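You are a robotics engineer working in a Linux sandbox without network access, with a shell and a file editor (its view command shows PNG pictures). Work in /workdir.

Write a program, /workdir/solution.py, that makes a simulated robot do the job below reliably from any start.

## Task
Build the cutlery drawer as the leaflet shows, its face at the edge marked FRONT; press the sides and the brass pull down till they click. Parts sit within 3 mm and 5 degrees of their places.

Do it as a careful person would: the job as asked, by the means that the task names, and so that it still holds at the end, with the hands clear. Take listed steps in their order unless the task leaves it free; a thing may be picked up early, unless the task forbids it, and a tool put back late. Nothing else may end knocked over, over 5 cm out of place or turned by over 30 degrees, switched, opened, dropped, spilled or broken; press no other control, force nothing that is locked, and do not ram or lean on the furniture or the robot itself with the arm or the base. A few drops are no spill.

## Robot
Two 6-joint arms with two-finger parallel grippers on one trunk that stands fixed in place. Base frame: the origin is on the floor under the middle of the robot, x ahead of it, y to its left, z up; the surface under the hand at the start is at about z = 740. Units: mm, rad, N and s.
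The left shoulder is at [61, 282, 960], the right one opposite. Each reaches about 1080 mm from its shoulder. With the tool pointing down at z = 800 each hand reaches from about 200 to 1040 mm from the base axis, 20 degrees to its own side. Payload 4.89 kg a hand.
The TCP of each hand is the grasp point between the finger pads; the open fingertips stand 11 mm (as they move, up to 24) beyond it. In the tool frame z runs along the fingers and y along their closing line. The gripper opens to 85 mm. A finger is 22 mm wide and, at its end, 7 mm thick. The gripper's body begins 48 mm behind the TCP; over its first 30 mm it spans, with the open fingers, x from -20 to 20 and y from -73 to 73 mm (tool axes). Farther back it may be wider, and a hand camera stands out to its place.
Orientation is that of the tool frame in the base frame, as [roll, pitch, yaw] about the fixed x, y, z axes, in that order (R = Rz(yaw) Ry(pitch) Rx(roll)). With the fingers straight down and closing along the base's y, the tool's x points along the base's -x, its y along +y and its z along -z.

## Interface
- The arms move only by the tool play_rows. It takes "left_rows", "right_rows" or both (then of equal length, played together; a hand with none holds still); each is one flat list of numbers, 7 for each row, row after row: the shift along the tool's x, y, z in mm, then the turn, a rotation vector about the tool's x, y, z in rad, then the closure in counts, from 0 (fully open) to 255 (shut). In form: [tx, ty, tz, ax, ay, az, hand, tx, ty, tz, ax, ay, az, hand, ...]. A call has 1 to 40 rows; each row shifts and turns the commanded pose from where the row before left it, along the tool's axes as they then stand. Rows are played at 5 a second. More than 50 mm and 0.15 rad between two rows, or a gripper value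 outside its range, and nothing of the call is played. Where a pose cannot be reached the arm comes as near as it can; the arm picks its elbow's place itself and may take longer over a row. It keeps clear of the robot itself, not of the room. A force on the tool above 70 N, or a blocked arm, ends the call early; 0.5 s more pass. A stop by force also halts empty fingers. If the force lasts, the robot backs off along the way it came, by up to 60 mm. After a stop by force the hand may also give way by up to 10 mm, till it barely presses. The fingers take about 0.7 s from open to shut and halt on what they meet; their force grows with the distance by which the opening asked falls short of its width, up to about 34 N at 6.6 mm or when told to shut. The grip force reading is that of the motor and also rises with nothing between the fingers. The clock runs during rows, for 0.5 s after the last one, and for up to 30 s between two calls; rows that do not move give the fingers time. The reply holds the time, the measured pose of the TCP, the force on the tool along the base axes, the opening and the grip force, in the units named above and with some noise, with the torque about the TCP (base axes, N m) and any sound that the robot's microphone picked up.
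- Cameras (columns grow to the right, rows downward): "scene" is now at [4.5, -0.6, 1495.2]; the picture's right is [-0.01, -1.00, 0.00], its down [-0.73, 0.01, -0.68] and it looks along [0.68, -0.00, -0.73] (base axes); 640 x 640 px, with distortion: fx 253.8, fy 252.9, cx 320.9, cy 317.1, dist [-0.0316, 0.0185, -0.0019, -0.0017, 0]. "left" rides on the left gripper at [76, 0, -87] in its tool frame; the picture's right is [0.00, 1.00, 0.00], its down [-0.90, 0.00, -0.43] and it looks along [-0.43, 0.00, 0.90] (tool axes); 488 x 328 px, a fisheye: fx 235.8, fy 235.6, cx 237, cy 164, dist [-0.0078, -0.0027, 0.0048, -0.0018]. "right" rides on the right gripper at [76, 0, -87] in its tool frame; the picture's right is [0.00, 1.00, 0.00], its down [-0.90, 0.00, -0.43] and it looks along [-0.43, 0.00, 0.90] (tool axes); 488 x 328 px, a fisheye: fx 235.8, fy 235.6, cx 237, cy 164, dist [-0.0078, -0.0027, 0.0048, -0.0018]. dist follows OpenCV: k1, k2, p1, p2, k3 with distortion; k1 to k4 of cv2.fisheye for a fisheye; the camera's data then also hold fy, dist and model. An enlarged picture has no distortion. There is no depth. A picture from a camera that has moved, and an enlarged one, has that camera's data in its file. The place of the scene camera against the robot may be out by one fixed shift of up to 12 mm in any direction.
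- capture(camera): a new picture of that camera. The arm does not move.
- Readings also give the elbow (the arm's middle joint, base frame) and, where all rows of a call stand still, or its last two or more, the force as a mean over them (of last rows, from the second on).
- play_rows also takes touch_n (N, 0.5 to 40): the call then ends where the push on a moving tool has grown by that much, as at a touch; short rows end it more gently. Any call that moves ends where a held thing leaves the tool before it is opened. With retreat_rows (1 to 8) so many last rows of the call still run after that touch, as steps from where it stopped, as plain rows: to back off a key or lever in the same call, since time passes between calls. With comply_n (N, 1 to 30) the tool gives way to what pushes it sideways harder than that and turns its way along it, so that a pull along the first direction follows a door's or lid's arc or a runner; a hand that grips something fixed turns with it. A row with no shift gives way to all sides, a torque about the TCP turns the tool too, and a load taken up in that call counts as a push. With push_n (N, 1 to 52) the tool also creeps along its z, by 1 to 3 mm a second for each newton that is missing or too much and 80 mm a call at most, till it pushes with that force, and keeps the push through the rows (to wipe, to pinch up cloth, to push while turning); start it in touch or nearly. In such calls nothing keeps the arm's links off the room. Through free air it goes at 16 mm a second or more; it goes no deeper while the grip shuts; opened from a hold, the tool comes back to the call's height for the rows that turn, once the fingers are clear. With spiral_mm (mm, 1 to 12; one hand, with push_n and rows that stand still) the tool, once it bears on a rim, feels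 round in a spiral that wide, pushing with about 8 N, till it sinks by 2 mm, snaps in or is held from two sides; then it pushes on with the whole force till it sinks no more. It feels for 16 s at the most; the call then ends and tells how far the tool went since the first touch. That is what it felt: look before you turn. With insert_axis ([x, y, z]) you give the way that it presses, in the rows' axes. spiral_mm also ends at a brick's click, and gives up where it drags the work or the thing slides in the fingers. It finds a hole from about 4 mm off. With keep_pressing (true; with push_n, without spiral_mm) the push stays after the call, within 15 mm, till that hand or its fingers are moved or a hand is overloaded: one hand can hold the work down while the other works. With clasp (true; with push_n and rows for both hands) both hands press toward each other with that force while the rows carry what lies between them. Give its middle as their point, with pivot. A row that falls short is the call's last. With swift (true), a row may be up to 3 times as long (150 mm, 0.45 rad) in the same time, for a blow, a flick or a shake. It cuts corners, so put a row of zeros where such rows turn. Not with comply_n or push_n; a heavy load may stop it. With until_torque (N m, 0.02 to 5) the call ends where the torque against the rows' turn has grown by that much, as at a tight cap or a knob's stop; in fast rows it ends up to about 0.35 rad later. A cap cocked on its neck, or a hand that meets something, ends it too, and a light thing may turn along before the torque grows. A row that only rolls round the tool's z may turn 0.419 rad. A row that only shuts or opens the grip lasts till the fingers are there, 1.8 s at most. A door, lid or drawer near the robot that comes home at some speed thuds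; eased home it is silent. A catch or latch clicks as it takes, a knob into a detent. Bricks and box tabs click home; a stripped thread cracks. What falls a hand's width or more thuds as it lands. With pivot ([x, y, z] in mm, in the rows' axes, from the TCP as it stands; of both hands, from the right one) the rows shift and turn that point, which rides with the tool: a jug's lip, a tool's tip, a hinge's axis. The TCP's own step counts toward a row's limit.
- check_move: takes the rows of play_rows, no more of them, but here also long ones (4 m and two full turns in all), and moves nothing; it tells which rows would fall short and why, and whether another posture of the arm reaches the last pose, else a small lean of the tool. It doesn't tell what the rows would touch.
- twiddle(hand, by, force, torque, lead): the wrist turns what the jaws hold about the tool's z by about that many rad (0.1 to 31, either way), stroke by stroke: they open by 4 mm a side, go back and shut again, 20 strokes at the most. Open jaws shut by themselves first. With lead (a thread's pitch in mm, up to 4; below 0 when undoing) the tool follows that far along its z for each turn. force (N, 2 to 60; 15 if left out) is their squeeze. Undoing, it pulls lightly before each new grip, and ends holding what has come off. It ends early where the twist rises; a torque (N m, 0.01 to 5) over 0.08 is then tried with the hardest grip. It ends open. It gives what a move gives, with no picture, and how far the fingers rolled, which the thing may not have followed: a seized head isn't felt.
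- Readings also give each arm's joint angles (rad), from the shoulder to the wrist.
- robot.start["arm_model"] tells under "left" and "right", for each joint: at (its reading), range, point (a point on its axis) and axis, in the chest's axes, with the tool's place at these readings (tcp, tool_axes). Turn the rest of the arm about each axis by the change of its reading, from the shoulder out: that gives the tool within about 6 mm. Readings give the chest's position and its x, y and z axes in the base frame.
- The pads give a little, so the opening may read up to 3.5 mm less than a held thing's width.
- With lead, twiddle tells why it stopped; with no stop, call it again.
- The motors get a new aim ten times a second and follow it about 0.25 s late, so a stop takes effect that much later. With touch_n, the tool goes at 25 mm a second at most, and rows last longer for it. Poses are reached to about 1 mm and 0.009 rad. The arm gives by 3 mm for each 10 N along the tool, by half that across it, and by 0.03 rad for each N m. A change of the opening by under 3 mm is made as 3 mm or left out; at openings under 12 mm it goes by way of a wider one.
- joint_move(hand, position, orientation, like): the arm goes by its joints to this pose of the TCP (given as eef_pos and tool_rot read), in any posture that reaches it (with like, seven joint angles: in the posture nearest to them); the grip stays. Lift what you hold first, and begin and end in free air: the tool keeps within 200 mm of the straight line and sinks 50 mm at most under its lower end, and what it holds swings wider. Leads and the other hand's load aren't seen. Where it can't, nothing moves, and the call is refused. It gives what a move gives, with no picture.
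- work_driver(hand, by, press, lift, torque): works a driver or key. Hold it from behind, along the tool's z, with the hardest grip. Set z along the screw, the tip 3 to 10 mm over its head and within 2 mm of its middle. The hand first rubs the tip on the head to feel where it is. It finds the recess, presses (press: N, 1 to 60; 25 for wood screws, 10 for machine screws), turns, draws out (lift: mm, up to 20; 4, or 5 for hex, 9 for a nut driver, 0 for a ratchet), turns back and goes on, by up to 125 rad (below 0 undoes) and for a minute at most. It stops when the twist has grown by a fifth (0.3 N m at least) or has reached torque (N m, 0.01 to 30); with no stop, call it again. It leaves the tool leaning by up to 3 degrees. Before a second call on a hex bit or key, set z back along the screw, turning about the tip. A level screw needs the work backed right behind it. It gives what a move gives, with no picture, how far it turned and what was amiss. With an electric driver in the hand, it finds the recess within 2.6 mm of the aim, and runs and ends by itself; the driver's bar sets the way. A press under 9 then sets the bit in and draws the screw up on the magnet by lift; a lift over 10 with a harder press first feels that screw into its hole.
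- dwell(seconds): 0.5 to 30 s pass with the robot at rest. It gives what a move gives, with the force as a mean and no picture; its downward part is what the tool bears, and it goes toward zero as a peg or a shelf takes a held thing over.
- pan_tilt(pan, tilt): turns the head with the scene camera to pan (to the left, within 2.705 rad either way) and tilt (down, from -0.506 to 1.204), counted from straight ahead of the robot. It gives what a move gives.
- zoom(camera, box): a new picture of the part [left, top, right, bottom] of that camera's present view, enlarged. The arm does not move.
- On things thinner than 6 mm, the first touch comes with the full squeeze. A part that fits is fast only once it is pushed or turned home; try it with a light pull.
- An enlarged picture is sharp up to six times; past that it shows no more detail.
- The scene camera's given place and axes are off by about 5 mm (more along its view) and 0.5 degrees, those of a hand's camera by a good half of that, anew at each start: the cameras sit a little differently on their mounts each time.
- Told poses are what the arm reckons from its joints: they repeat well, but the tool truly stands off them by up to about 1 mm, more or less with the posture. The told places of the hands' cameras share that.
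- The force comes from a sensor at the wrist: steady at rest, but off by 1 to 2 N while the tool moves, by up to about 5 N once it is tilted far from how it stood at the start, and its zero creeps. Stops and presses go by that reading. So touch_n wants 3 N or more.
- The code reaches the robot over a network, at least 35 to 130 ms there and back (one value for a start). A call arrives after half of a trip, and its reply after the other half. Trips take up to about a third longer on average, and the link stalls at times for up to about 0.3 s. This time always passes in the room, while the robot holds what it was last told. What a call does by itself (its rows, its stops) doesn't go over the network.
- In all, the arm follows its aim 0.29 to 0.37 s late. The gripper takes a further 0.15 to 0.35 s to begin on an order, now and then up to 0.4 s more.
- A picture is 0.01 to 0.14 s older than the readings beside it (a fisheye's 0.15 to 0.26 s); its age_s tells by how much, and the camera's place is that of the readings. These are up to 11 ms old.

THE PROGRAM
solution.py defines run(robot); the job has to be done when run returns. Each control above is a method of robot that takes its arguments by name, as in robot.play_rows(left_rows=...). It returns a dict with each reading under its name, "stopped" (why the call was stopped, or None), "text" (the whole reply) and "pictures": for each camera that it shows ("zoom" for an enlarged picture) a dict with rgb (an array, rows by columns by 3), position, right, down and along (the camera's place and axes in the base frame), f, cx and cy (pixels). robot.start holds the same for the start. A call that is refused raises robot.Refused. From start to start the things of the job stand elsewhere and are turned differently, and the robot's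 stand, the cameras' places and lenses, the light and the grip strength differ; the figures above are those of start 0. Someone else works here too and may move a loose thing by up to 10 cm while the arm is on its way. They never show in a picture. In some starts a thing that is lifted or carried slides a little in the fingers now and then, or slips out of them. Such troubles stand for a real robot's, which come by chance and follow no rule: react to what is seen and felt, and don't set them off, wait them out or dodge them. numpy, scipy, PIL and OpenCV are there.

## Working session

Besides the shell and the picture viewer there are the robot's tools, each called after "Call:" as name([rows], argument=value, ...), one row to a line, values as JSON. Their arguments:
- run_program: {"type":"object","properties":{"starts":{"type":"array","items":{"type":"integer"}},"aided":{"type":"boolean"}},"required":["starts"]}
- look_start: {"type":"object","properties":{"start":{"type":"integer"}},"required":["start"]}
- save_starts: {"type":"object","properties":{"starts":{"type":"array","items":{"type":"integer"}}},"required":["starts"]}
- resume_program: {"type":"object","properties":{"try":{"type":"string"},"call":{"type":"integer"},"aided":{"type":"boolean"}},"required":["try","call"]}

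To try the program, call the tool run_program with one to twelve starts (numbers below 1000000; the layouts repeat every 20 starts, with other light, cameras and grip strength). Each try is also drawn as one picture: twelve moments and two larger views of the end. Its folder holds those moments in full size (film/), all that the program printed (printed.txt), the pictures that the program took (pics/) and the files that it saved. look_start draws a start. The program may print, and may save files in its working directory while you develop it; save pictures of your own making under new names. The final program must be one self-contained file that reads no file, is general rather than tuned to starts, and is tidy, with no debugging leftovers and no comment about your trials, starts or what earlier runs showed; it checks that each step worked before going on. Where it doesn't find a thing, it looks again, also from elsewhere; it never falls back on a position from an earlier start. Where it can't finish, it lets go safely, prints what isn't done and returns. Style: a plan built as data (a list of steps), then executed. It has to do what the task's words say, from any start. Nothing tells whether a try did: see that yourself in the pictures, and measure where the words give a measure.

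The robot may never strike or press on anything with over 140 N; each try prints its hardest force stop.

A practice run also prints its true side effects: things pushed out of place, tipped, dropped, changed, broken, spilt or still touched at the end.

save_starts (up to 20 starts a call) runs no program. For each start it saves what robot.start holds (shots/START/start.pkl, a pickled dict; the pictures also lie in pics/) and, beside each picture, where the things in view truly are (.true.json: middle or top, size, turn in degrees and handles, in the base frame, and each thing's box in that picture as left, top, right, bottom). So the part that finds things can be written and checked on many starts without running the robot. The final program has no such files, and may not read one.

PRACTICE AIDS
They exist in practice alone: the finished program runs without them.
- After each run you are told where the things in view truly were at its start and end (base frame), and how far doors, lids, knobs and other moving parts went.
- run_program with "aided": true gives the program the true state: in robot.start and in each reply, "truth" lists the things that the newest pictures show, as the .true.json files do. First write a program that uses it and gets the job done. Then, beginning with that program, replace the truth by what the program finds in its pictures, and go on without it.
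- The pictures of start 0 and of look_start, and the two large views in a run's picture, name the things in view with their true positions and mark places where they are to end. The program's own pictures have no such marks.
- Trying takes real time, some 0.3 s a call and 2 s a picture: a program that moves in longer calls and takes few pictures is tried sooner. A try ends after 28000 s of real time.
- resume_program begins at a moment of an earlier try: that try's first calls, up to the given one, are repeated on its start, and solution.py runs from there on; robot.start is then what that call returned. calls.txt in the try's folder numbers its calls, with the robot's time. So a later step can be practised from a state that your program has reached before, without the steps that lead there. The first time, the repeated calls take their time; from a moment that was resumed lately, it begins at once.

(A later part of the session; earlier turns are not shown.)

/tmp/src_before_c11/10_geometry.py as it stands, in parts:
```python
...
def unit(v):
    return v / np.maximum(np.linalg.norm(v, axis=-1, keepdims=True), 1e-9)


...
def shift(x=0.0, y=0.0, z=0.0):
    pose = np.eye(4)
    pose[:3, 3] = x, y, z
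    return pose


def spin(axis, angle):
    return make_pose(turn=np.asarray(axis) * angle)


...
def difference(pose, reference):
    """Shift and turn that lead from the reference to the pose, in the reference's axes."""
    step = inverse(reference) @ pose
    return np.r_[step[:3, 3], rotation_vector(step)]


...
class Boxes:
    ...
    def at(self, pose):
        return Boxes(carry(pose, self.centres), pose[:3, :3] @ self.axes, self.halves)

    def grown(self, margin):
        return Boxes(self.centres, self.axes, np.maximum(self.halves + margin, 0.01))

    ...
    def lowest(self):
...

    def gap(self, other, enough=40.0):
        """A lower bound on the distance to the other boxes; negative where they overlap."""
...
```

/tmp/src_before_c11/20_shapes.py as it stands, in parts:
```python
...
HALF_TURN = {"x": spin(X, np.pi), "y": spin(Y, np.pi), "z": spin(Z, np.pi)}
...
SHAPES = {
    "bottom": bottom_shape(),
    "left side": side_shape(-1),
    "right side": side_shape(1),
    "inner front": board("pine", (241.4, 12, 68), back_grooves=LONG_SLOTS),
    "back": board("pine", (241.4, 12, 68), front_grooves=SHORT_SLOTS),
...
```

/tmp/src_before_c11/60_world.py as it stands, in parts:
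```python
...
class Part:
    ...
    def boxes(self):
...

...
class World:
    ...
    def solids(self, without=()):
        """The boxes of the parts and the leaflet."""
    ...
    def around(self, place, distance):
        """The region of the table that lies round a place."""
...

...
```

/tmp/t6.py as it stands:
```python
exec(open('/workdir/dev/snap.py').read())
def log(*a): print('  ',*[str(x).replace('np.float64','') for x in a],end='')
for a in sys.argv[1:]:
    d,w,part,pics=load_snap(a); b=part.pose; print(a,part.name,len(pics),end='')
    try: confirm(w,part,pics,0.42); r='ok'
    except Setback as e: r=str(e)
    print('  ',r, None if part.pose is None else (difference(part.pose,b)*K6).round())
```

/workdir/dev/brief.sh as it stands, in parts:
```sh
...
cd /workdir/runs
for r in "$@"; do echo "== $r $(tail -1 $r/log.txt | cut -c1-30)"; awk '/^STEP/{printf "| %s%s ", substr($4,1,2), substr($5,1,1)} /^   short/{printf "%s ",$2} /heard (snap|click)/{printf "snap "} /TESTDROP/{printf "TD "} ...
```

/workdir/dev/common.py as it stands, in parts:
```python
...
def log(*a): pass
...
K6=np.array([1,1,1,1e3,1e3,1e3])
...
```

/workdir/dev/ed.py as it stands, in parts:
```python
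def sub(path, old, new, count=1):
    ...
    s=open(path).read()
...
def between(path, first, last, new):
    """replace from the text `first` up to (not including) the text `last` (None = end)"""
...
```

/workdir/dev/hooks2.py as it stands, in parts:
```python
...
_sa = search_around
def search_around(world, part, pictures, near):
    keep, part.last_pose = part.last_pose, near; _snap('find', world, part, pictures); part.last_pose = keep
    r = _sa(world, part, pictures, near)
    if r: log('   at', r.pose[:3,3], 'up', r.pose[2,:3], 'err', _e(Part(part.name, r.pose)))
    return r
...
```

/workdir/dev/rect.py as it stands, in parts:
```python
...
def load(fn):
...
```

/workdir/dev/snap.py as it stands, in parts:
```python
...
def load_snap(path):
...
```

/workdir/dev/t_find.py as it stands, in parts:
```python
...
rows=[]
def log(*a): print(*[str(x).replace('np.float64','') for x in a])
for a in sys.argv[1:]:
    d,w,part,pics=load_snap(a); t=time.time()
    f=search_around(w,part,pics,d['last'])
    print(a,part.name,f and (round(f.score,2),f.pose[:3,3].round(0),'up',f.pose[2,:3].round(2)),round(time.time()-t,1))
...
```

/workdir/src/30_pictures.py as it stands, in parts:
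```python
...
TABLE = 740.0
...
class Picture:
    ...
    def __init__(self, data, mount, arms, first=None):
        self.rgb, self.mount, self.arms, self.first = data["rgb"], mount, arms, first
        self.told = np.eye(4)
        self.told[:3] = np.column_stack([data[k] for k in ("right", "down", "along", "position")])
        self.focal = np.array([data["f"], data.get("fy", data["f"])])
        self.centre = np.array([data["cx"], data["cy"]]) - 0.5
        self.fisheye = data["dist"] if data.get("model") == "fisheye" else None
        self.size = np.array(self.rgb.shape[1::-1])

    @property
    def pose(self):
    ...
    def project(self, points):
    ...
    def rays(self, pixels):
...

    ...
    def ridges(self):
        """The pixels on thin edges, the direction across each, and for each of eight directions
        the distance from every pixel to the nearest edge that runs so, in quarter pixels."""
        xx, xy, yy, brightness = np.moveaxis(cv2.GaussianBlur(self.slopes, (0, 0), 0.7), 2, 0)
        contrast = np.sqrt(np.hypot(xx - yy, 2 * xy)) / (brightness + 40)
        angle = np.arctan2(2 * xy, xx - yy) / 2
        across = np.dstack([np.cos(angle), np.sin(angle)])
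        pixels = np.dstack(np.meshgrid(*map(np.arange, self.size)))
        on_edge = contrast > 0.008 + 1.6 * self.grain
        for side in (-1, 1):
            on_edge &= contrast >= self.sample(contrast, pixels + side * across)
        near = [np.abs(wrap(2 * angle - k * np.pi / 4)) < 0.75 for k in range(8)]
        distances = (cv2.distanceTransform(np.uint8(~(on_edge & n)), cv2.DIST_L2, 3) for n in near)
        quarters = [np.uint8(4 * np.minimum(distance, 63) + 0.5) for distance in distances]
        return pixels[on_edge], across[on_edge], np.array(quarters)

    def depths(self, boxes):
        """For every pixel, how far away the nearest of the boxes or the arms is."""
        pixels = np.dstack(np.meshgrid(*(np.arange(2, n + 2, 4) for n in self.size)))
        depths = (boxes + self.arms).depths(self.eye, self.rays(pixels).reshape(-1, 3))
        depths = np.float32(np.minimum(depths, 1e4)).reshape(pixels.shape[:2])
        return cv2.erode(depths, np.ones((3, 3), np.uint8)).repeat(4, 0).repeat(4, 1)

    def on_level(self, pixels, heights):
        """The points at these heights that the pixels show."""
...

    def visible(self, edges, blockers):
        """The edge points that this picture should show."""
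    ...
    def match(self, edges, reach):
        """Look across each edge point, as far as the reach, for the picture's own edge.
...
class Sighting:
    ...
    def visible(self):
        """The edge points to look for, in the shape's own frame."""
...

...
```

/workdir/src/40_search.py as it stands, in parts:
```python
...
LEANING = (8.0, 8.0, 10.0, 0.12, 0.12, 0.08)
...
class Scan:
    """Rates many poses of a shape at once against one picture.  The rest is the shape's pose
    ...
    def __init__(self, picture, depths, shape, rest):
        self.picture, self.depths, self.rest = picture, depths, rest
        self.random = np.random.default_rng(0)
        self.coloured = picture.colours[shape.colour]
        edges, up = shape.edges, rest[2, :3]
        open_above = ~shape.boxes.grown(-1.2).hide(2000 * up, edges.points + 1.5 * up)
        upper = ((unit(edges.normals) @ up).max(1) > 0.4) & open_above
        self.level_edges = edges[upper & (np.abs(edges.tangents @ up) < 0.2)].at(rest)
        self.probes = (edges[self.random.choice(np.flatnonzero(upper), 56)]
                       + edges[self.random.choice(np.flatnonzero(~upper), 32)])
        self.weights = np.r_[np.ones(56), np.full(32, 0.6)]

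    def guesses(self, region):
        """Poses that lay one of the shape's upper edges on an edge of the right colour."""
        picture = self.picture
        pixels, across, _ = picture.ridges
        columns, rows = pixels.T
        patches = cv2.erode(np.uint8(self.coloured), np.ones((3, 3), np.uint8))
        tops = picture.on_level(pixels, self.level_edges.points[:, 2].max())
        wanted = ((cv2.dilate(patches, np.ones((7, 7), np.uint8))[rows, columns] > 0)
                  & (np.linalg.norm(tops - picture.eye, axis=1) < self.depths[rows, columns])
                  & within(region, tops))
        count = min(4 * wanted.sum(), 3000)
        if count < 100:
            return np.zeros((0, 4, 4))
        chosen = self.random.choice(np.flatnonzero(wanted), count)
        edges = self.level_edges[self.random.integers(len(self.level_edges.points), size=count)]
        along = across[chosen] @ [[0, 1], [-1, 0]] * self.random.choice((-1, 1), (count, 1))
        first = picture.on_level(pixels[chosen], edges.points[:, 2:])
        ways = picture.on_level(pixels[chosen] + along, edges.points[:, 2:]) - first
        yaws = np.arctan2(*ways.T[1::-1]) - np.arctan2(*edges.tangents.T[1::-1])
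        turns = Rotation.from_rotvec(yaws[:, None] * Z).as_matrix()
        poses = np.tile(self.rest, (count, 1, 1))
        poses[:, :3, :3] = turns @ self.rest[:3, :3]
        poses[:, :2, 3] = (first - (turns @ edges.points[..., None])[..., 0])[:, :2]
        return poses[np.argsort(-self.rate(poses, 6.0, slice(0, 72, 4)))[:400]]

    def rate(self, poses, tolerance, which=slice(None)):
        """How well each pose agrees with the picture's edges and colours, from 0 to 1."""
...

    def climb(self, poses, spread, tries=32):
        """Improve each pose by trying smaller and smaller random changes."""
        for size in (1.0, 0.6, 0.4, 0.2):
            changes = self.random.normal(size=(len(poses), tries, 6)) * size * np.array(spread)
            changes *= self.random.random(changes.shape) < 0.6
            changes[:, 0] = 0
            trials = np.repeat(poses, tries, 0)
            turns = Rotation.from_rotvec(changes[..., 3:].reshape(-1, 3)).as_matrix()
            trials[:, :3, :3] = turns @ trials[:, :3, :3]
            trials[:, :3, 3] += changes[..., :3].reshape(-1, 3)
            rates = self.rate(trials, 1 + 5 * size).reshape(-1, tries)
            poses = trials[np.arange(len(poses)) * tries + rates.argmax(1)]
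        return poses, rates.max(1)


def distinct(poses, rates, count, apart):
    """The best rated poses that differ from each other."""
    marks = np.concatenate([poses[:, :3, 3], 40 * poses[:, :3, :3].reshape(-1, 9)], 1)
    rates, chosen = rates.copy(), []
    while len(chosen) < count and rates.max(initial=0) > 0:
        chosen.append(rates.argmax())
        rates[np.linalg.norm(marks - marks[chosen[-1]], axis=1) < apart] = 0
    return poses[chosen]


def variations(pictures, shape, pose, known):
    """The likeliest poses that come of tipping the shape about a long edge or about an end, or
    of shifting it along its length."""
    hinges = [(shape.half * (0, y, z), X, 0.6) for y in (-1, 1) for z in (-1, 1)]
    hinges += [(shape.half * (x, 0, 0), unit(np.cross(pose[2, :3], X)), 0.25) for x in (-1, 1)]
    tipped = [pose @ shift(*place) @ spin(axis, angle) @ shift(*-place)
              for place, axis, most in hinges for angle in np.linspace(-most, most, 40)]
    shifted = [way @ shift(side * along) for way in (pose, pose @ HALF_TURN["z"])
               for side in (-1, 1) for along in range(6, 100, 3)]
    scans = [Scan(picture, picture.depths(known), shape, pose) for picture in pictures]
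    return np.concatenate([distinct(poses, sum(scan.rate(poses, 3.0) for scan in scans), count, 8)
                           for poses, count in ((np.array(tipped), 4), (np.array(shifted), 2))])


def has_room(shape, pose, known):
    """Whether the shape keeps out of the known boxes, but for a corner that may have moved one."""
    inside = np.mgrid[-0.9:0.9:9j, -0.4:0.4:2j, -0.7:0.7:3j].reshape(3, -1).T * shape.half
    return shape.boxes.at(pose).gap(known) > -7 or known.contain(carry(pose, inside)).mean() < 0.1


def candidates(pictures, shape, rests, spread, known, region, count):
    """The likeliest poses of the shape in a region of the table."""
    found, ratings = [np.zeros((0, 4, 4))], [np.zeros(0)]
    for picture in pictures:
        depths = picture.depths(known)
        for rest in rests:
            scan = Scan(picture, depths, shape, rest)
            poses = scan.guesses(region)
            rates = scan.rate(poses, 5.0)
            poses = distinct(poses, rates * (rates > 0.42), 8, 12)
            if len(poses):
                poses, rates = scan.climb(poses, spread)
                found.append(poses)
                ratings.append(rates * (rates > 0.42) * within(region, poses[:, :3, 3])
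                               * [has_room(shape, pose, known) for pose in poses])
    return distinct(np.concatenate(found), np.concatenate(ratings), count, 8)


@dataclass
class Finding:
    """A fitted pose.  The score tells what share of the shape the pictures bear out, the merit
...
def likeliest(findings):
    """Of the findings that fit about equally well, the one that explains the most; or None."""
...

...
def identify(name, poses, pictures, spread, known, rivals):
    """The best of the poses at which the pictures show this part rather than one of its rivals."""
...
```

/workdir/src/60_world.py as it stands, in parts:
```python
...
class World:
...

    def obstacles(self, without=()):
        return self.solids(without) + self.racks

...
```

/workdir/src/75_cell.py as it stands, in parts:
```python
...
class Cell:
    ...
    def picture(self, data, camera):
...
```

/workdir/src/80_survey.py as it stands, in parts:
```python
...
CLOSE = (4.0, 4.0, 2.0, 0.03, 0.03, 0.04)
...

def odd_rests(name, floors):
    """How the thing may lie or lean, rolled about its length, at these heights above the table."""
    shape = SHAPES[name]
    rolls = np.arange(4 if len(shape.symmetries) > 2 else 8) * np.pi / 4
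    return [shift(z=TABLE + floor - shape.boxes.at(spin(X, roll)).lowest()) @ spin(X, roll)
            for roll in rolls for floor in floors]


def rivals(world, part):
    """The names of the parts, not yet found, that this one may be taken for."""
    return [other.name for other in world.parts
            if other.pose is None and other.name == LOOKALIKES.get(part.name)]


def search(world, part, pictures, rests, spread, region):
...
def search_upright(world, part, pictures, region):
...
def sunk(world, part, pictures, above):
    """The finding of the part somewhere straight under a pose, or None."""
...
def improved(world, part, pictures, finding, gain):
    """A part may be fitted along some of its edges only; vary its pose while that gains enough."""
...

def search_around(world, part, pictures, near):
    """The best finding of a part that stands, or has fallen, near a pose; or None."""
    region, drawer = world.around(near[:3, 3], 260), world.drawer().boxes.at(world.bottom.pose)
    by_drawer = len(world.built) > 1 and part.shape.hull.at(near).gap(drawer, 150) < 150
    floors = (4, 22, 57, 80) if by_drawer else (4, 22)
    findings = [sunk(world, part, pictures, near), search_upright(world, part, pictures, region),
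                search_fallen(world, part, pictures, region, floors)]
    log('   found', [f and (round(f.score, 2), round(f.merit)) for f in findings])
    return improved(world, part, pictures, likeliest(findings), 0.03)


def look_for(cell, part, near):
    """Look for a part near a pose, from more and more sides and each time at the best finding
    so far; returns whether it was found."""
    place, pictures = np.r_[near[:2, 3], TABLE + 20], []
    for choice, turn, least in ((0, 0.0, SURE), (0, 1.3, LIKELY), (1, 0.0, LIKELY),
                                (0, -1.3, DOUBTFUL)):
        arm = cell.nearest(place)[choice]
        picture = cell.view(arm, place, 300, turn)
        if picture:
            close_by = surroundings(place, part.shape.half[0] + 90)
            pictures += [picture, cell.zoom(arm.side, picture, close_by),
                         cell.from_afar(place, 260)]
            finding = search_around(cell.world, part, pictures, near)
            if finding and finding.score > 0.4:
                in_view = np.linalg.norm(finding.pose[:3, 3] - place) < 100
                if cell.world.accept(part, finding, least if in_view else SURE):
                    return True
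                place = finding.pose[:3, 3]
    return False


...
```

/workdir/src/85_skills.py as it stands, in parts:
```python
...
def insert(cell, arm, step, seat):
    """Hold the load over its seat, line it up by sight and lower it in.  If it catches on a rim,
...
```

View /workdir/pics/v.png

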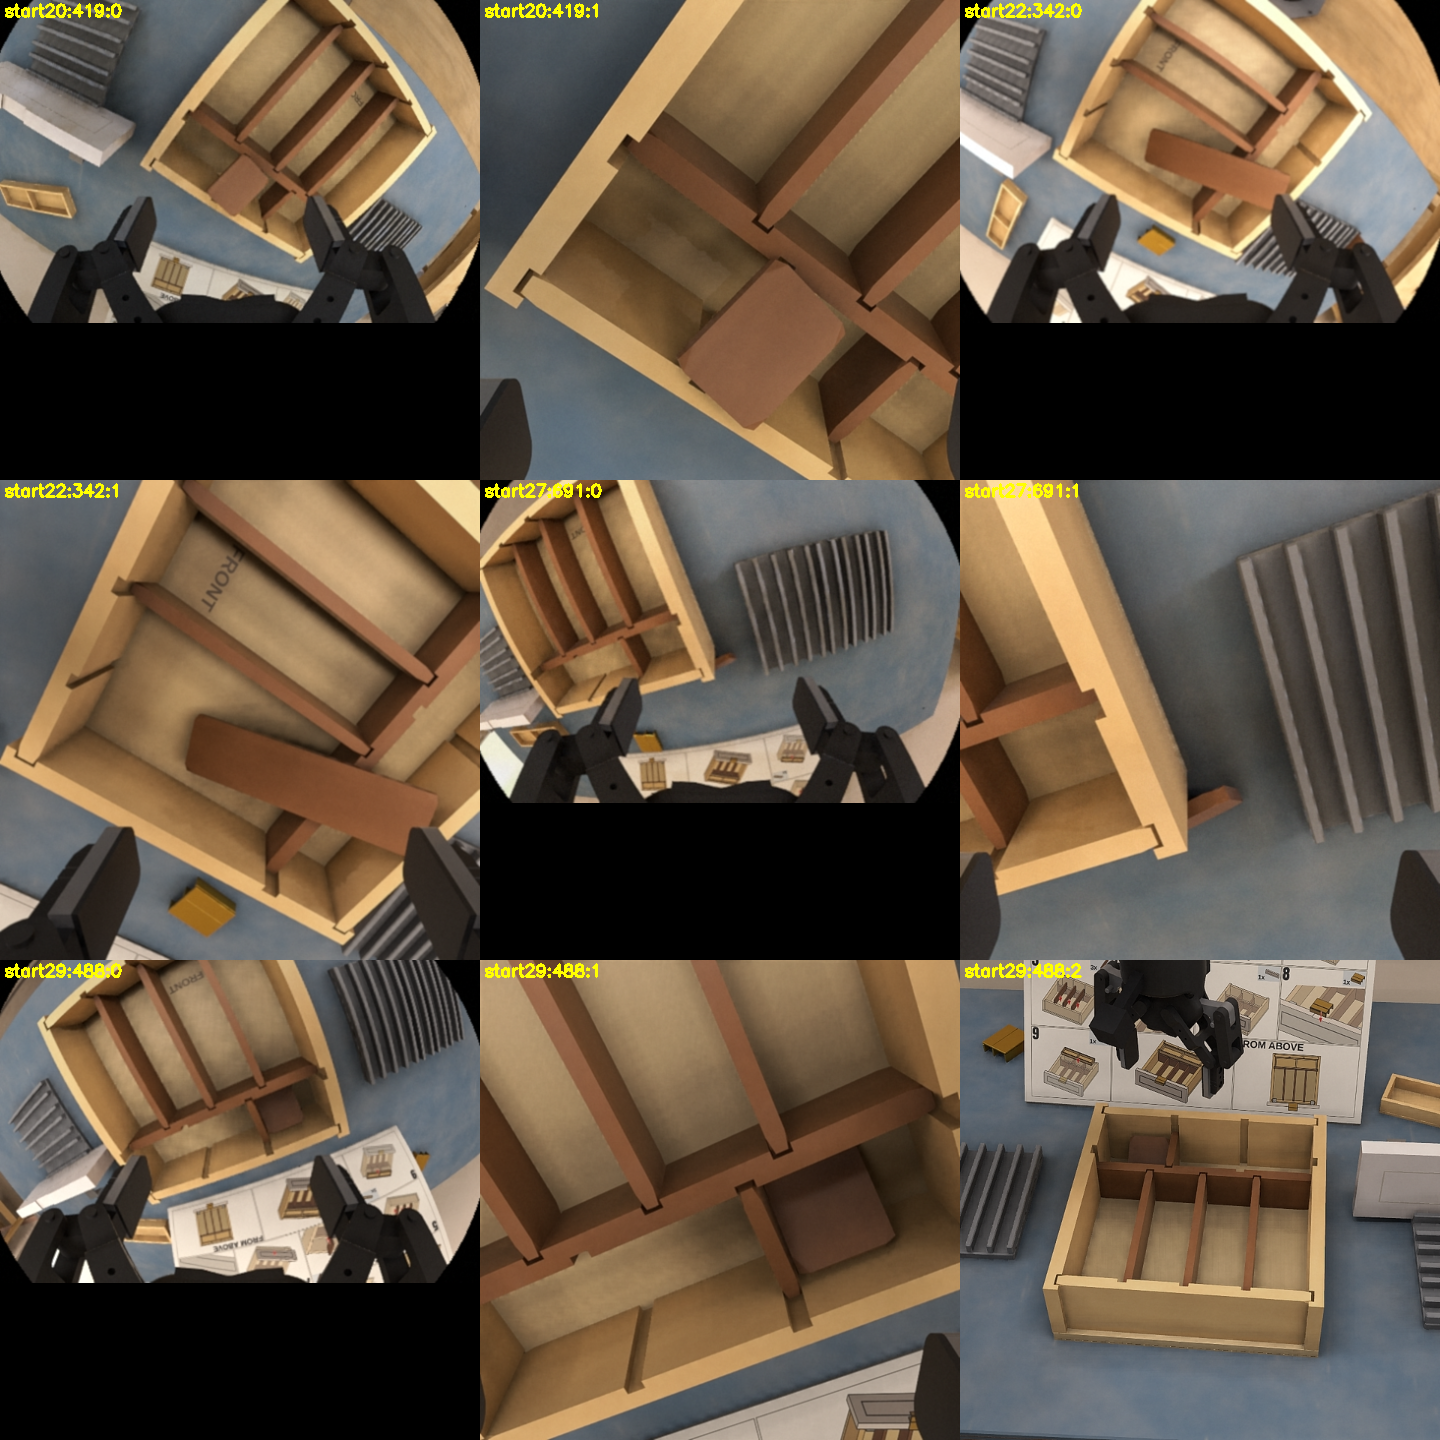

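```bash
cd /workdir && export OMP_NUM_THREADS=1 OPENBLAS_NUM_THREADS=1 && cat > /tmp/t5.py <<'EOF'
exec(open('/workdir/dev/snap.py').read())
d,w,part,pics=load_snap('028_start21:244'); known=w.solids(without=[part]).grown(1.5)
f=identify(part.name,[part.pose],pics,CLOSE,known,[])
print(f.score,(difference(f.pose,part.pose)*K6).round())
for P in variations(pics,part.shape,f.pose,known):
    g=identify(part.name,[P],pics,LEANING,known,[])
    print((difference(P,f.pose)*K6).round(), g and (round(g.score,2),round(g.merit),(difference(g.pose,part.pose)*K6).round()))
EOF
python3 /tmp/t5.py | sed 's/np.float64//g'
```

```text
0.6915286889204146 [  -2.    1.    1.   13.    1. 3141.]
[  1.  -0. -12.   0. -96.   0.] ((0.71), 69, array([  -6.,    1.,   -4.,  191.,  -13., 3135.]))
[   2.   -0.  -19.   -0. -160.    0.] ((0.71), 69, array([  -6.,    1.,   -5.,  186.,   -7., 3135.]))
[  0.  -0.  -4.  -0. -32.   0.] ((0.7), 69, array([  -3.,    0.,    1.,   33.,    8., 3141.]))
[ -0.   0.   5.  -0. -45.   0.] ((0.7), 69, array([  -3.,    1.,    2.,   39.,    3., 3141.]))
[39.  0.  0.  0.  0.  0.] ((0.73), 65, array([  -41.,     1.,     2.,   -16.,    -5., -3141.]))
[30.  0.  0.  0.  0.  0.] ((0.71), 66, array([-29.,   1.,   3.,  -0., -52.,  -0.]))
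```

```bash
cd /workdir/runs && for b in 018 021 022 023 026 027; do echo -n "$b: runs $(ls -d ${b}_* | wc -l) drops "; grep -h "SETBACK.*slipped\|SETBACK.*left the tool" ${b}_*/log.txt | wc -l; done; grep -h "SETBACK.*slipped" 018_*/log.txt 02[1-7]_*/log.txt | sed 's/SETBACK the //; s/ slipped.*//' | sort | uniq -c; for f in 018_*/log.txt 02[1-7]_*/log.txt; do awk -v f=$f '/^\[/{last=$4" "$5} /part 0\./{last=last "+m"} /rim /{last=last "+r"} /SETBACK.*slipped/{print f, $3,$4, "|", last}' $f; done | sed 's#/log.txt##' | head -60
```

```text
018: runs 12 drops 6
021: runs 12 drops 3
022: runs 12 drops 9
023: runs 12 drops 9
026: runs 12 drops 3
027: runs 10 drops 9
      3 back
      7 cross divider
      5 face
      1 left side
      4 long divider
      2 pull
      9 right side
      2 short divider
      6 till
018_start85 short divider | insert left
018_start85 pull slipped | insert left
018_start85 till slipped | insert right
018_start88 cross divider | set_down right
018_start95 till slipped | insert right
018_start98 right side | insert left
021_start101 cross divider | set_down right
021_start101 pull slipped | insert left
021_start110 long divider | pick long
022_start120 right side | insert left
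022_start128 face slipped | insert right
022_start132 cross divider | insert right
022_start132 till slipped | insert right
022_start132 till slipped | insert right
022_start133 right side | insert right
022_start133 right side | insert right
022_start135 right side | insert left
022_start135 right side | set_down right
023_start120 cross divider | insert left
023_start133 right side | pick right
023_start133 short divider | insert left+m+m+r+r
023_start135 till slipped | insert right
023_start135 till slipped | insert right
023_start142 cross divider | insert right
023_start142 face slipped | insert right
023_start159 left side | insert left
023_start159 right side | insert left
026_start165 back slipped | pick back
026_start165 long divider | insert left
026_start179 long divider | insert left
027_start183 back slipped | pick back
027_start183 back slipped | pick back
027_start183 face slipped | insert right+m+m+r+r+m+m+r+r+m+m+r+r+m+m+r+r+m+m+r+r+m
027_start183 face slipped | insert right+m
027_start184 cross divider | set_down right
027_start184 long divider | insert left
027_start184 face slipped | insert right
027_start189 cross divider | set_down left
027_start189 right side | insert left
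```

```bash
cd /workdir && export OMP_NUM_THREADS=1 OPENBLAS_NUM_THREADS=1 && cat > dev/mk_findset.py <<'EOF'
# the first look_for after each drop: lists of find-snaps
import glob,re,pickle,os
out=[]
for lg in sorted(glob.glob('/workdir/runs/*/log.txt')):
    run=lg.split('/')[3]
    if run[:3]<'021': continue
    snaps=sorted(int(f.split('_')[-2]) for f in glob.glob(f'/workdir/runs/{run}/snap_*_find.pkl'))
    L=open(lg).read().split('\n'); armed=False
    for i,l in enumerate(L):
        if 'SETBACK' in l and 'slipped' in l: armed=True
        m=re.match(r'\[\d+s #(\d+) .*\] look_for',l)
        if m and armed:
            armed=False; n=0
            for k in L[i+1:]:
                if k.startswith('   found'): n+=1
                elif k.startswith('[') or k.startswith('SETBACK'): break
            seq=[s for s in snaps if s>int(m[1])][:n]
            if seq: out.append((run,seq))
pickle.dump(out,open('/workdir/data/findset.pkl','wb')); print(len(out),sum(len(s) for _,s in out))
EOF
python3 dev/mk_findset.py; cat > dev/t_find3.py <<'EOF'
# regression: search_around on the first look_for after each drop.  args: TAG 0|1
exec(open('/workdir/dev/snap.py').read())
out={}
for run,seq in pickle.load(open('/workdir/data/findset.pkl','rb'))[int(sys.argv[2])::2]:
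    prev=None
    for n in seq[:3]:
        d,w,part,pics=load_snap(f'{run}:{n}'); t=time.process_time()
        r=search_around(w,part,pics,d['last'],*([prev] if search_around.__code__.co_argcount>4 else [])); prev=r
        out[f'{run}:{n}']=(part.name,r and r.score,r and r.pose,time.process_time()-t)
pickle.dump(out,open(f'/tmp/find_{sys.argv[1]}_{sys.argv[2]}.pkl','wb'))
EOF
(time (python3 dev/t_find3.py base 0 & python3 dev/t_find3.py base 1; wait)) 2>&1 | tail -4
```

```text
72 121

real	7m19.023s
user	13m30.307s
sys	0m2.100s
```

```bash
cd /workdir && export OMP_NUM_THREADS=1 OPENBLAS_NUM_THREADS=1 && python3 - <<'EOF'
import sys; sys.path.insert(0,'dev')
from ed import *
# explained edges
sub('30_pictures.py','''        self.size = np.array(self.rgb.shape[1::-1])
''','''        self.size = np.array(self.rgb.shape[1::-1])
        self.explained = False
''')
sub('30_pictures.py','on_edge = contrast > 0.008 + 1.6 * self.grain','on_edge = (contrast > 0.008 + 1.6 * self.grain) & np.logical_not(self.explained)')
sub('30_pictures.py','''    def depths(self, boxes):
''','''    def without(self, edges, boxes):
        """A copy whose ridges leave out these edges of these boxes."""
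        edges = self.visible(edges, boxes.grown(-1.2))
        strokes = self.project(edges.points[:, None] + [[-2], [2]] * edges.tangents[:, None])
        other = copy.copy(self)
        other.explained = np.zeros(self.size[::-1], np.uint8)
        for stroke, scale in zip(np.int32(strokes + 0.5), self.scale(edges.points)):
            cv2.line(other.explained, *stroke, 1, int(2.5 + 2 * scale))
        vars(other).pop("ridges", None)
        return other

    def depths(self, boxes):
''')
# scan: edges of any slope, joint climb
sub('40_search.py','''        self.level_edges = edges[upper & (np.abs(edges.tangents @ up) < 0.2)].at(rest)
''','''        self.upper_edges = edges[upper & (np.abs(edges.tangents @ up) < 0.8)].at(rest)
''')
sub('40_search.py','self.level_edges.points[:, 2].max()','self.upper_edges.points[:, 2].max()')
between('40_search.py','''        edges = self.level_edges[self.random''','''        turns = Rotation.from_rotvec(yaws''','''        edges = self.upper_edges[self.random.integers(len(self.upper_edges.points), size=count)]
        pixels, along = pixels[chosen], across[chosen] @ [[0, 1], [-1, 0]]
        first = picture.on_level(pixels, edges.points[:, 2:])
        planes, ways = np.cross(picture.rays(pixels), picture.rays(pixels + along)).T, edges.tangents.T
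        cosines = -planes[2] * ways[2] / (np.hypot(*planes[:2]) * np.hypot(*ways[:2]))
        yaws = (np.arctan2(*planes[1::-1]) - np.arctan2(*ways[1::-1])
                + np.arccos(np.clip(cosines, -1, 1)) * self.random.choice((-1, 1), count))
''')
between('40_search.py','''    def climb(self''','def distinct','''
def climb(scans, poses, spread, tries=32):
    """Improve each pose by trying smaller and smaller random changes."""
    random = scans[0].random
    for size in (1.0, 0.6, 0.4, 0.2):
        changes = random.normal(size=(len(poses), tries, 6)) * size * np.array(spread)
        changes *= random.random(changes.shape) < 0.6
        changes[:, 0] = 0
        trials = np.repeat(poses, tries, 0)
        turns = Rotation.from_rotvec(changes[..., 3:].reshape(-1, 3)).as_matrix()
        trials[:, :3, :3] = turns @ trials[:, :3, :3]
        trials[:, :3, 3] += changes[..., :3].reshape(-1, 3)
        rates = np.mean([scan.rate(trials, 1 + 5 * size) for scan in scans], 0).reshape(-1, tries)
        poses = trials[np.arange(len(poses)) * tries + rates.argmax(1)]
    return poses, rates.max(1)


''')
sub('40_search.py','poses, rates = scan.climb(poses, spread)','poses, rates = climb([scan], poses, spread)')
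between('40_search.py','def variations(','def has_room','''def best_rated(poses, pictures, shape, known, count):
    scans = (Scan(picture, picture.depths(known), shape, poses[0]) for picture in pictures)
    return distinct(poses, sum(scan.rate(poses, 3.0) for scan in scans), count, 8)


def variations(pictures, shape, pose, known):
    """The likeliest poses that come of tipping the shape about a long edge or about an end, or
    of shifting it along its length."""
    hinges = [(shape.half * (0, y, z), X, 0.6) for y in (-1, 1) for z in (-1, 1)]
    hinges += [(shape.half * (x, 0, 0), unit(np.cross(pose[2, :3], X)), 0.25) for x in (-1, 1)]
    tipped = [pose @ shift(*place) @ spin(axis, angle) @ shift(*-place)
              for place, axis, most in hinges for angle in np.linspace(-most, most, 40)]
    shifted = [way @ shift(side * along) for way in (pose, pose @ HALF_TURN["z"])
               for side in (-1, 1) for along in range(6, 100, 3)]
    crosswise = copy.copy(shape)
    crosswise.edges = shape.edges[np.abs(shape.edges.tangents[:, 0]) < 0.5]
    return [*best_rated(np.array(tipped), pictures, shape, known, 4),
            *best_rated(np.array(shifted), pictures, crosswise, known, 2)]


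''')
sub('40_search.py','''@dataclass
class Finding:''','''def agreed(pictures, shape, poses, known, count):
    """The poses that agree best with all of the pictures, once they are moved to suit them."""
    depths, climbed = [picture.depths(known) for picture in pictures], []
    for pose in poses:
        scans = [Scan(picture, depth, shape, pose) for picture, depth in zip(pictures, depths)]
        (pose,), (rate,) = climb(scans, climb(scans, pose[None], 1.5 * np.array(LEANING), 64)[0], LEANING)
        climbed.append((pose, rate * has_room(shape, pose, known)))
    return distinct(*map(np.array, zip(*climbed)), count, 8) if climbed else []


@dataclass
class Finding:''')
between('80_survey.py','def odd_rests','def rivals','''def odd_rests(name, floors):
    """How the thing may lie or lean, rolled about its length or with one end raised, at these
    heights above the table."""
    shape = SHAPES[name]
    rolls = np.arange(4 if len(shape.symmetries) > 2 else 8) * np.pi / 4
    slopes = [slope for slope in np.minimum((12, 30) / shape.half[0], 0.72) if slope > 0.19]
    slopes += [-slope for slope in slopes if len(shape.symmetries) < 4]
    turns = [spin(X, roll) for roll in rolls]
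    turns += [spin(Y, np.arcsin(slope)) @ turn for slope in slopes for turn in turns[::2]]
    return [shift(z=TABLE + floor - shape.boxes.at(turn).lowest()) @ turn
            for turn in turns for floor in floors]


''')
between('80_survey.py','def search_around','def look_for','''def search_around(world, part, pictures, near, before):
    """The best finding of a part that stands, or has fallen, near a pose; or None.  The three
    newest pictures are searched; the finding from before is weighed again."""
    shape, known = part.shape, world.solids(without=[part]).grown(1.5)
    region, drawer = world.around(near[:3, 3], 260), world.drawer().boxes.at(world.bottom.pose)
    by_drawer = len(world.built) > 1 and shape.hull.at(near).gap(drawer, 150) < 150
    rests = odd_rests(part.name, (4, 22, 57, 80) if by_drawer else (4, 22))
    edges = world.edges(without=[part])
    rest_of = [picture.without(edges, known.grown(-1.5)) for picture in pictures]
    poses = candidates(rest_of[-3:], shape, rests, LEANING, known, region, 24)
    poses = [*agreed(rest_of, shape, poses, known, 6), *([before.pose] if before else [])]
    findings = [sunk(world, part, pictures, near), search_upright(world, part, pictures, region),
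                identify(part.name, poses, pictures, LEANING, known, rivals(world, part))]
    log('   found', [f and (round(f.score, 2), round(f.merit)) for f in findings])
    return improved(world, part, pictures, likeliest(findings), 0.03)


''')
sub('80_survey.py','place, pictures = np.r_[near[:2, 3], TABLE + 20], []','place, pictures, finding = np.r_[near[:2, 3], TABLE + 20], [], None')
sub('80_survey.py','search_around(cell.world, part, pictures, near)','search_around(cell.world, part, pictures, near, finding)')
sub('60_world.py','''    def obstacles(self''','''    def edges(self, without=()):
        return sum((part.shape.edges.at(part.pose) for part in self.parts
                    if part.pose is not None and part not in without), self.bottom.shape.edges[:0])

    def obstacles(self''')
sub('/workdir/dev/hooks2.py','def search_around(world, part, pictures, near):','def search_around(world, part, pictures, near, before):')
sub('/workdir/dev/hooks2.py','_sa(world, part, pictures, near)','_sa(world, part, pictures, near, before)')
sub('/workdir/dev/t_find.py',"f=search_around(w,part,pics,d['last'])","f=search_around(w,part,pics,d['last'],None)")
EOF
python3 /tmp/t6.py 028_start21:244; python3 dev/t_find.py 028_start20:419 028_start22:342 028_start27:691 028_start29:488 | sed 's/np.float64//g'
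```

```text
028_start21:244 cross divider 1      scores ((0.87), (0.87))   the cross divider stands otherwise than it seemed [-22.   1.   0.  -0.   0.  -0.]
   found [((0.35), 3), ((0.33), 0), ((0.8), 107)]
028_start20:419 short divider ((0.8), array([796., -10., 813.]), 'up', array([-0.38,  0.92,  0.06])) 6.5
   found [((0.1), -101), None, ((0.78), 193)]
028_start22:342 long divider ((0.78), array([680., -83., 793.]), 'up', array([-0.38,  0.91, -0.15])) 6.1
   found [((0.14), -21), ((0.32), 0), ((0.44), 9)]
028_start27:691 short divider ((0.44), array([895., 140., 826.]), 'up', array([ 0.19, -0.26,  0.95])) 5.3
   found [((0.05), -38), ((0.34), 1), ((0.35), 2)]
028_start29:488 short divider ((0.35), array([883.,  97., 816.]), 'up', array([0.24, 0.76, 0.6 ])) 6.1
```

View /workdir/pics/v.png

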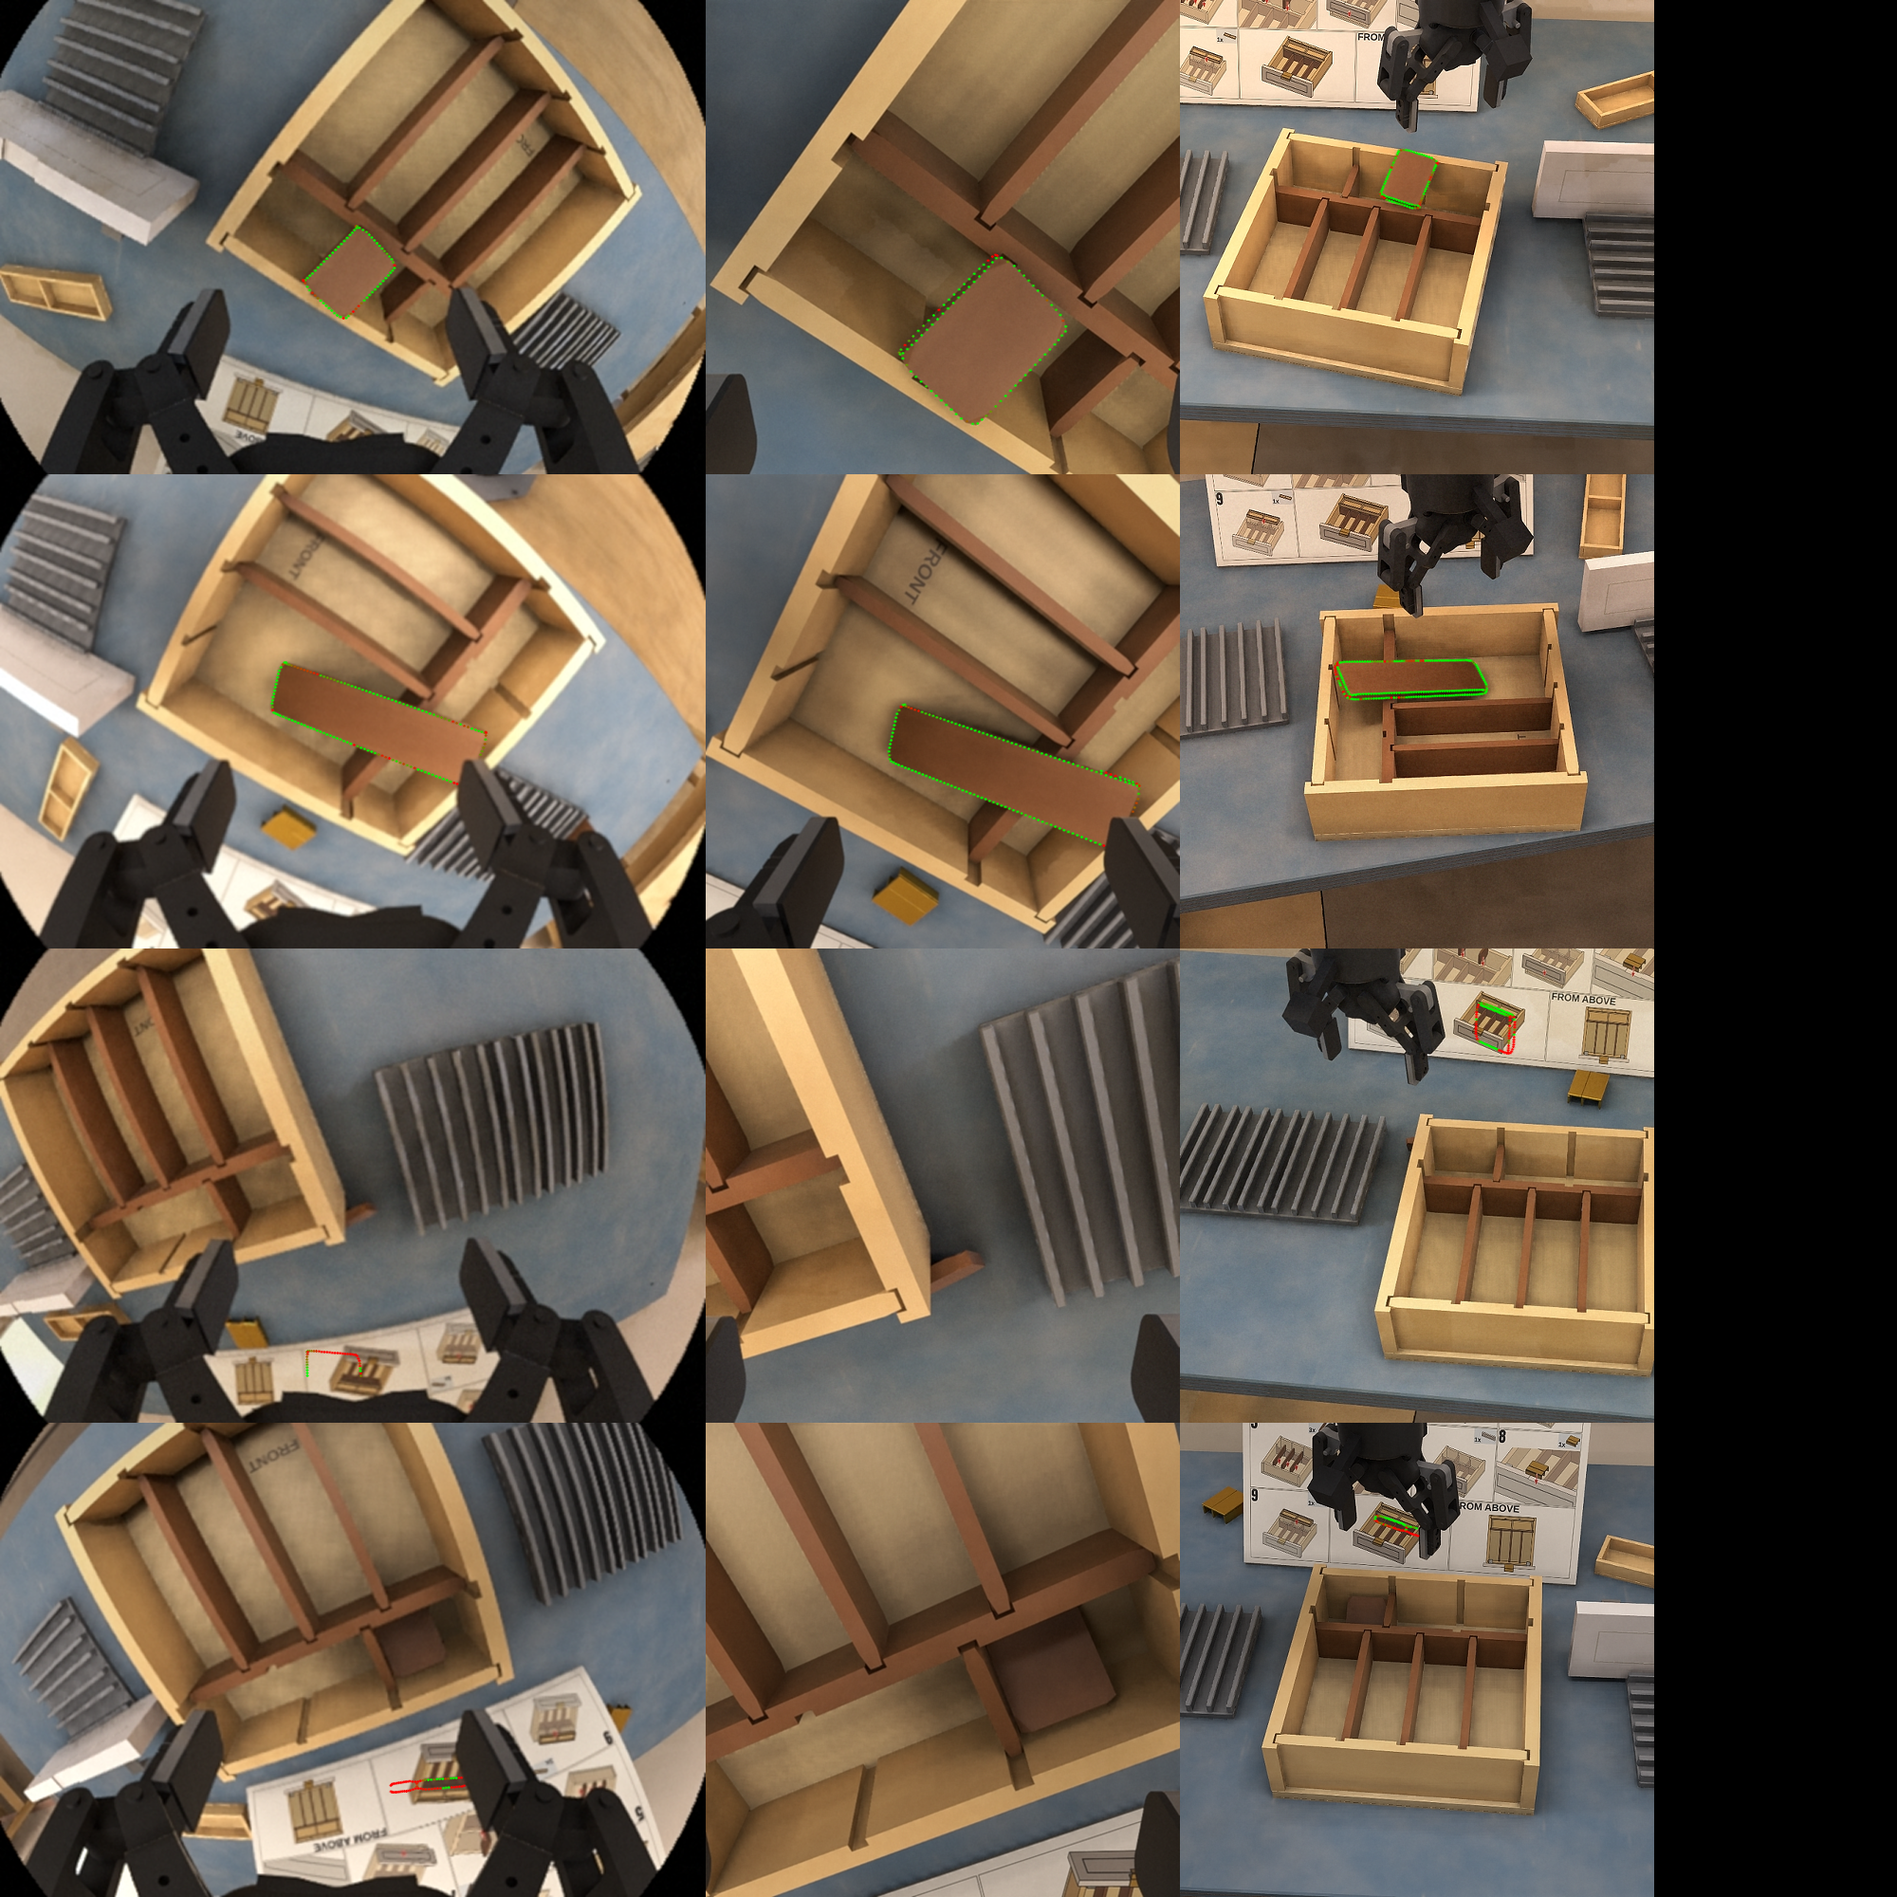

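```bash
cd /workdir && export OMP_NUM_THREADS=1 OPENBLAS_NUM_THREADS=1 && python3 - <<'EOF'
import sys; sys.path.insert(0,'dev')
from ed import *
between('30_pictures.py','    def without(self','    def depths(self','''    def without(self, edges, boxes, printed):
        """A copy whose ridges leave out these edges of these boxes, and all on the printed ones."""
        edges = self.visible(edges, boxes.grown(-1.2))
        strokes = self.project(edges.points[:, None] + [[-2], [2]] * edges.tangents[:, None])
        width, height = self.size
        other = copy.copy(self)
        other.explained = np.uint8(self.depths(printed) < self.depths(boxes))[:height, :width].copy()
        for stroke, scale in zip(np.int32(strokes + 0.5), self.scale(edges.points)):
            cv2.line(other.explained, *stroke, 1, int(2.5 + 2 * scale))
        vars(other).pop("ridges", None)
        return other

''')
sub('80_survey.py','''    edges = world.edges(without=[part])
    rest_of = [picture.without(edges, known.grown(-1.5)) for picture in pictures]
''','''    others = world.edges(without=[part]), world.solids(without=[part, world.leaflet])
    rest_of = [picture.without(*others, world.leaflet.boxes()) for picture in pictures]
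''')
EOF
ls runs/028_start27 | grep -E 'snap_(69|70).*find' | tr '\n' ' '; ls runs/028_start29 | grep -E 'snap_(48|49|50).*find' | tr '\n' ' '; echo; python3 dev/t_find.py 028_start27:691 028_start27:697 028_start29:488 028_start29:494 2>&1| sed 's/np.float64//g' | tail -12
```

```text
snap_691_find.pkl snap_695_find.pkl snap_703_find.pkl snap_709_find.pkl snap_488_find.pkl snap_492_find.pkl snap_500_find.pkl snap_506_find.pkl 
   found [((0.14), -21), ((0.32), 0), ((0.53), 11)]
028_start27:691 short divider ((0.63), array([756., 196., 763.]), 'up', array([0.11, 0.58, 0.81])) 5.7
Traceback (most recent call last):
  File "/workdir/dev/t_find.py", line 6, in <module>
    d,w,part,pics=load_snap(a); t=time.time()
                  ~~~~~~~~~^^^
  File "<string>", line 10, in load_snap
IndexError: list index out of range
```

```bash
cd /workdir && export OMP_NUM_THREADS=1 OPENBLAS_NUM_THREADS=1 && python3 dev/t_find.py 028_start27:695 028_start29:488 028_start29:492 028_start29:500 2>&1| sed 's/np.float64//g' | tail -12; (time (python3 dev/t_find3.py new 0 & python3 dev/t_find3.py new 1; wait)) 2>&1 | tail -3
```

```text
   found [((0.11), -27), ((0.35), 3), ((0.29), -10)]
028_start27:695 short divider ((0.35), array([607., 122., 774.]), 'up', array([ 0.  , -0.01,  1.  ])) 7.6
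   found [((0.05), -38), ((0.34), 1), ((0.45), 27)]
028_start29:488 short divider ((0.45), array([749., 127., 812.]), 'up', array([-0.52,  0.85, -0.11])) 6.1
   found [((0.07), -58), ((0.26), -10), ((0.29), -15)]
028_start29:492 short divider ((0.26), array([617., 119., 773.]), 'up', array([-0., -0.,  1.])) 6.9
   found [((0.09), -76), ((0.25), -17), ((0.4), 26)]
028_start29:500 short divider ((0.43), array([755., 130., 786.]), 'up', array([-0.48,  0.48,  0.74])) 13.7
Still running in the background as job /tmp/bash_jobs.1000/dc45601149c5 (pid 8887).
```

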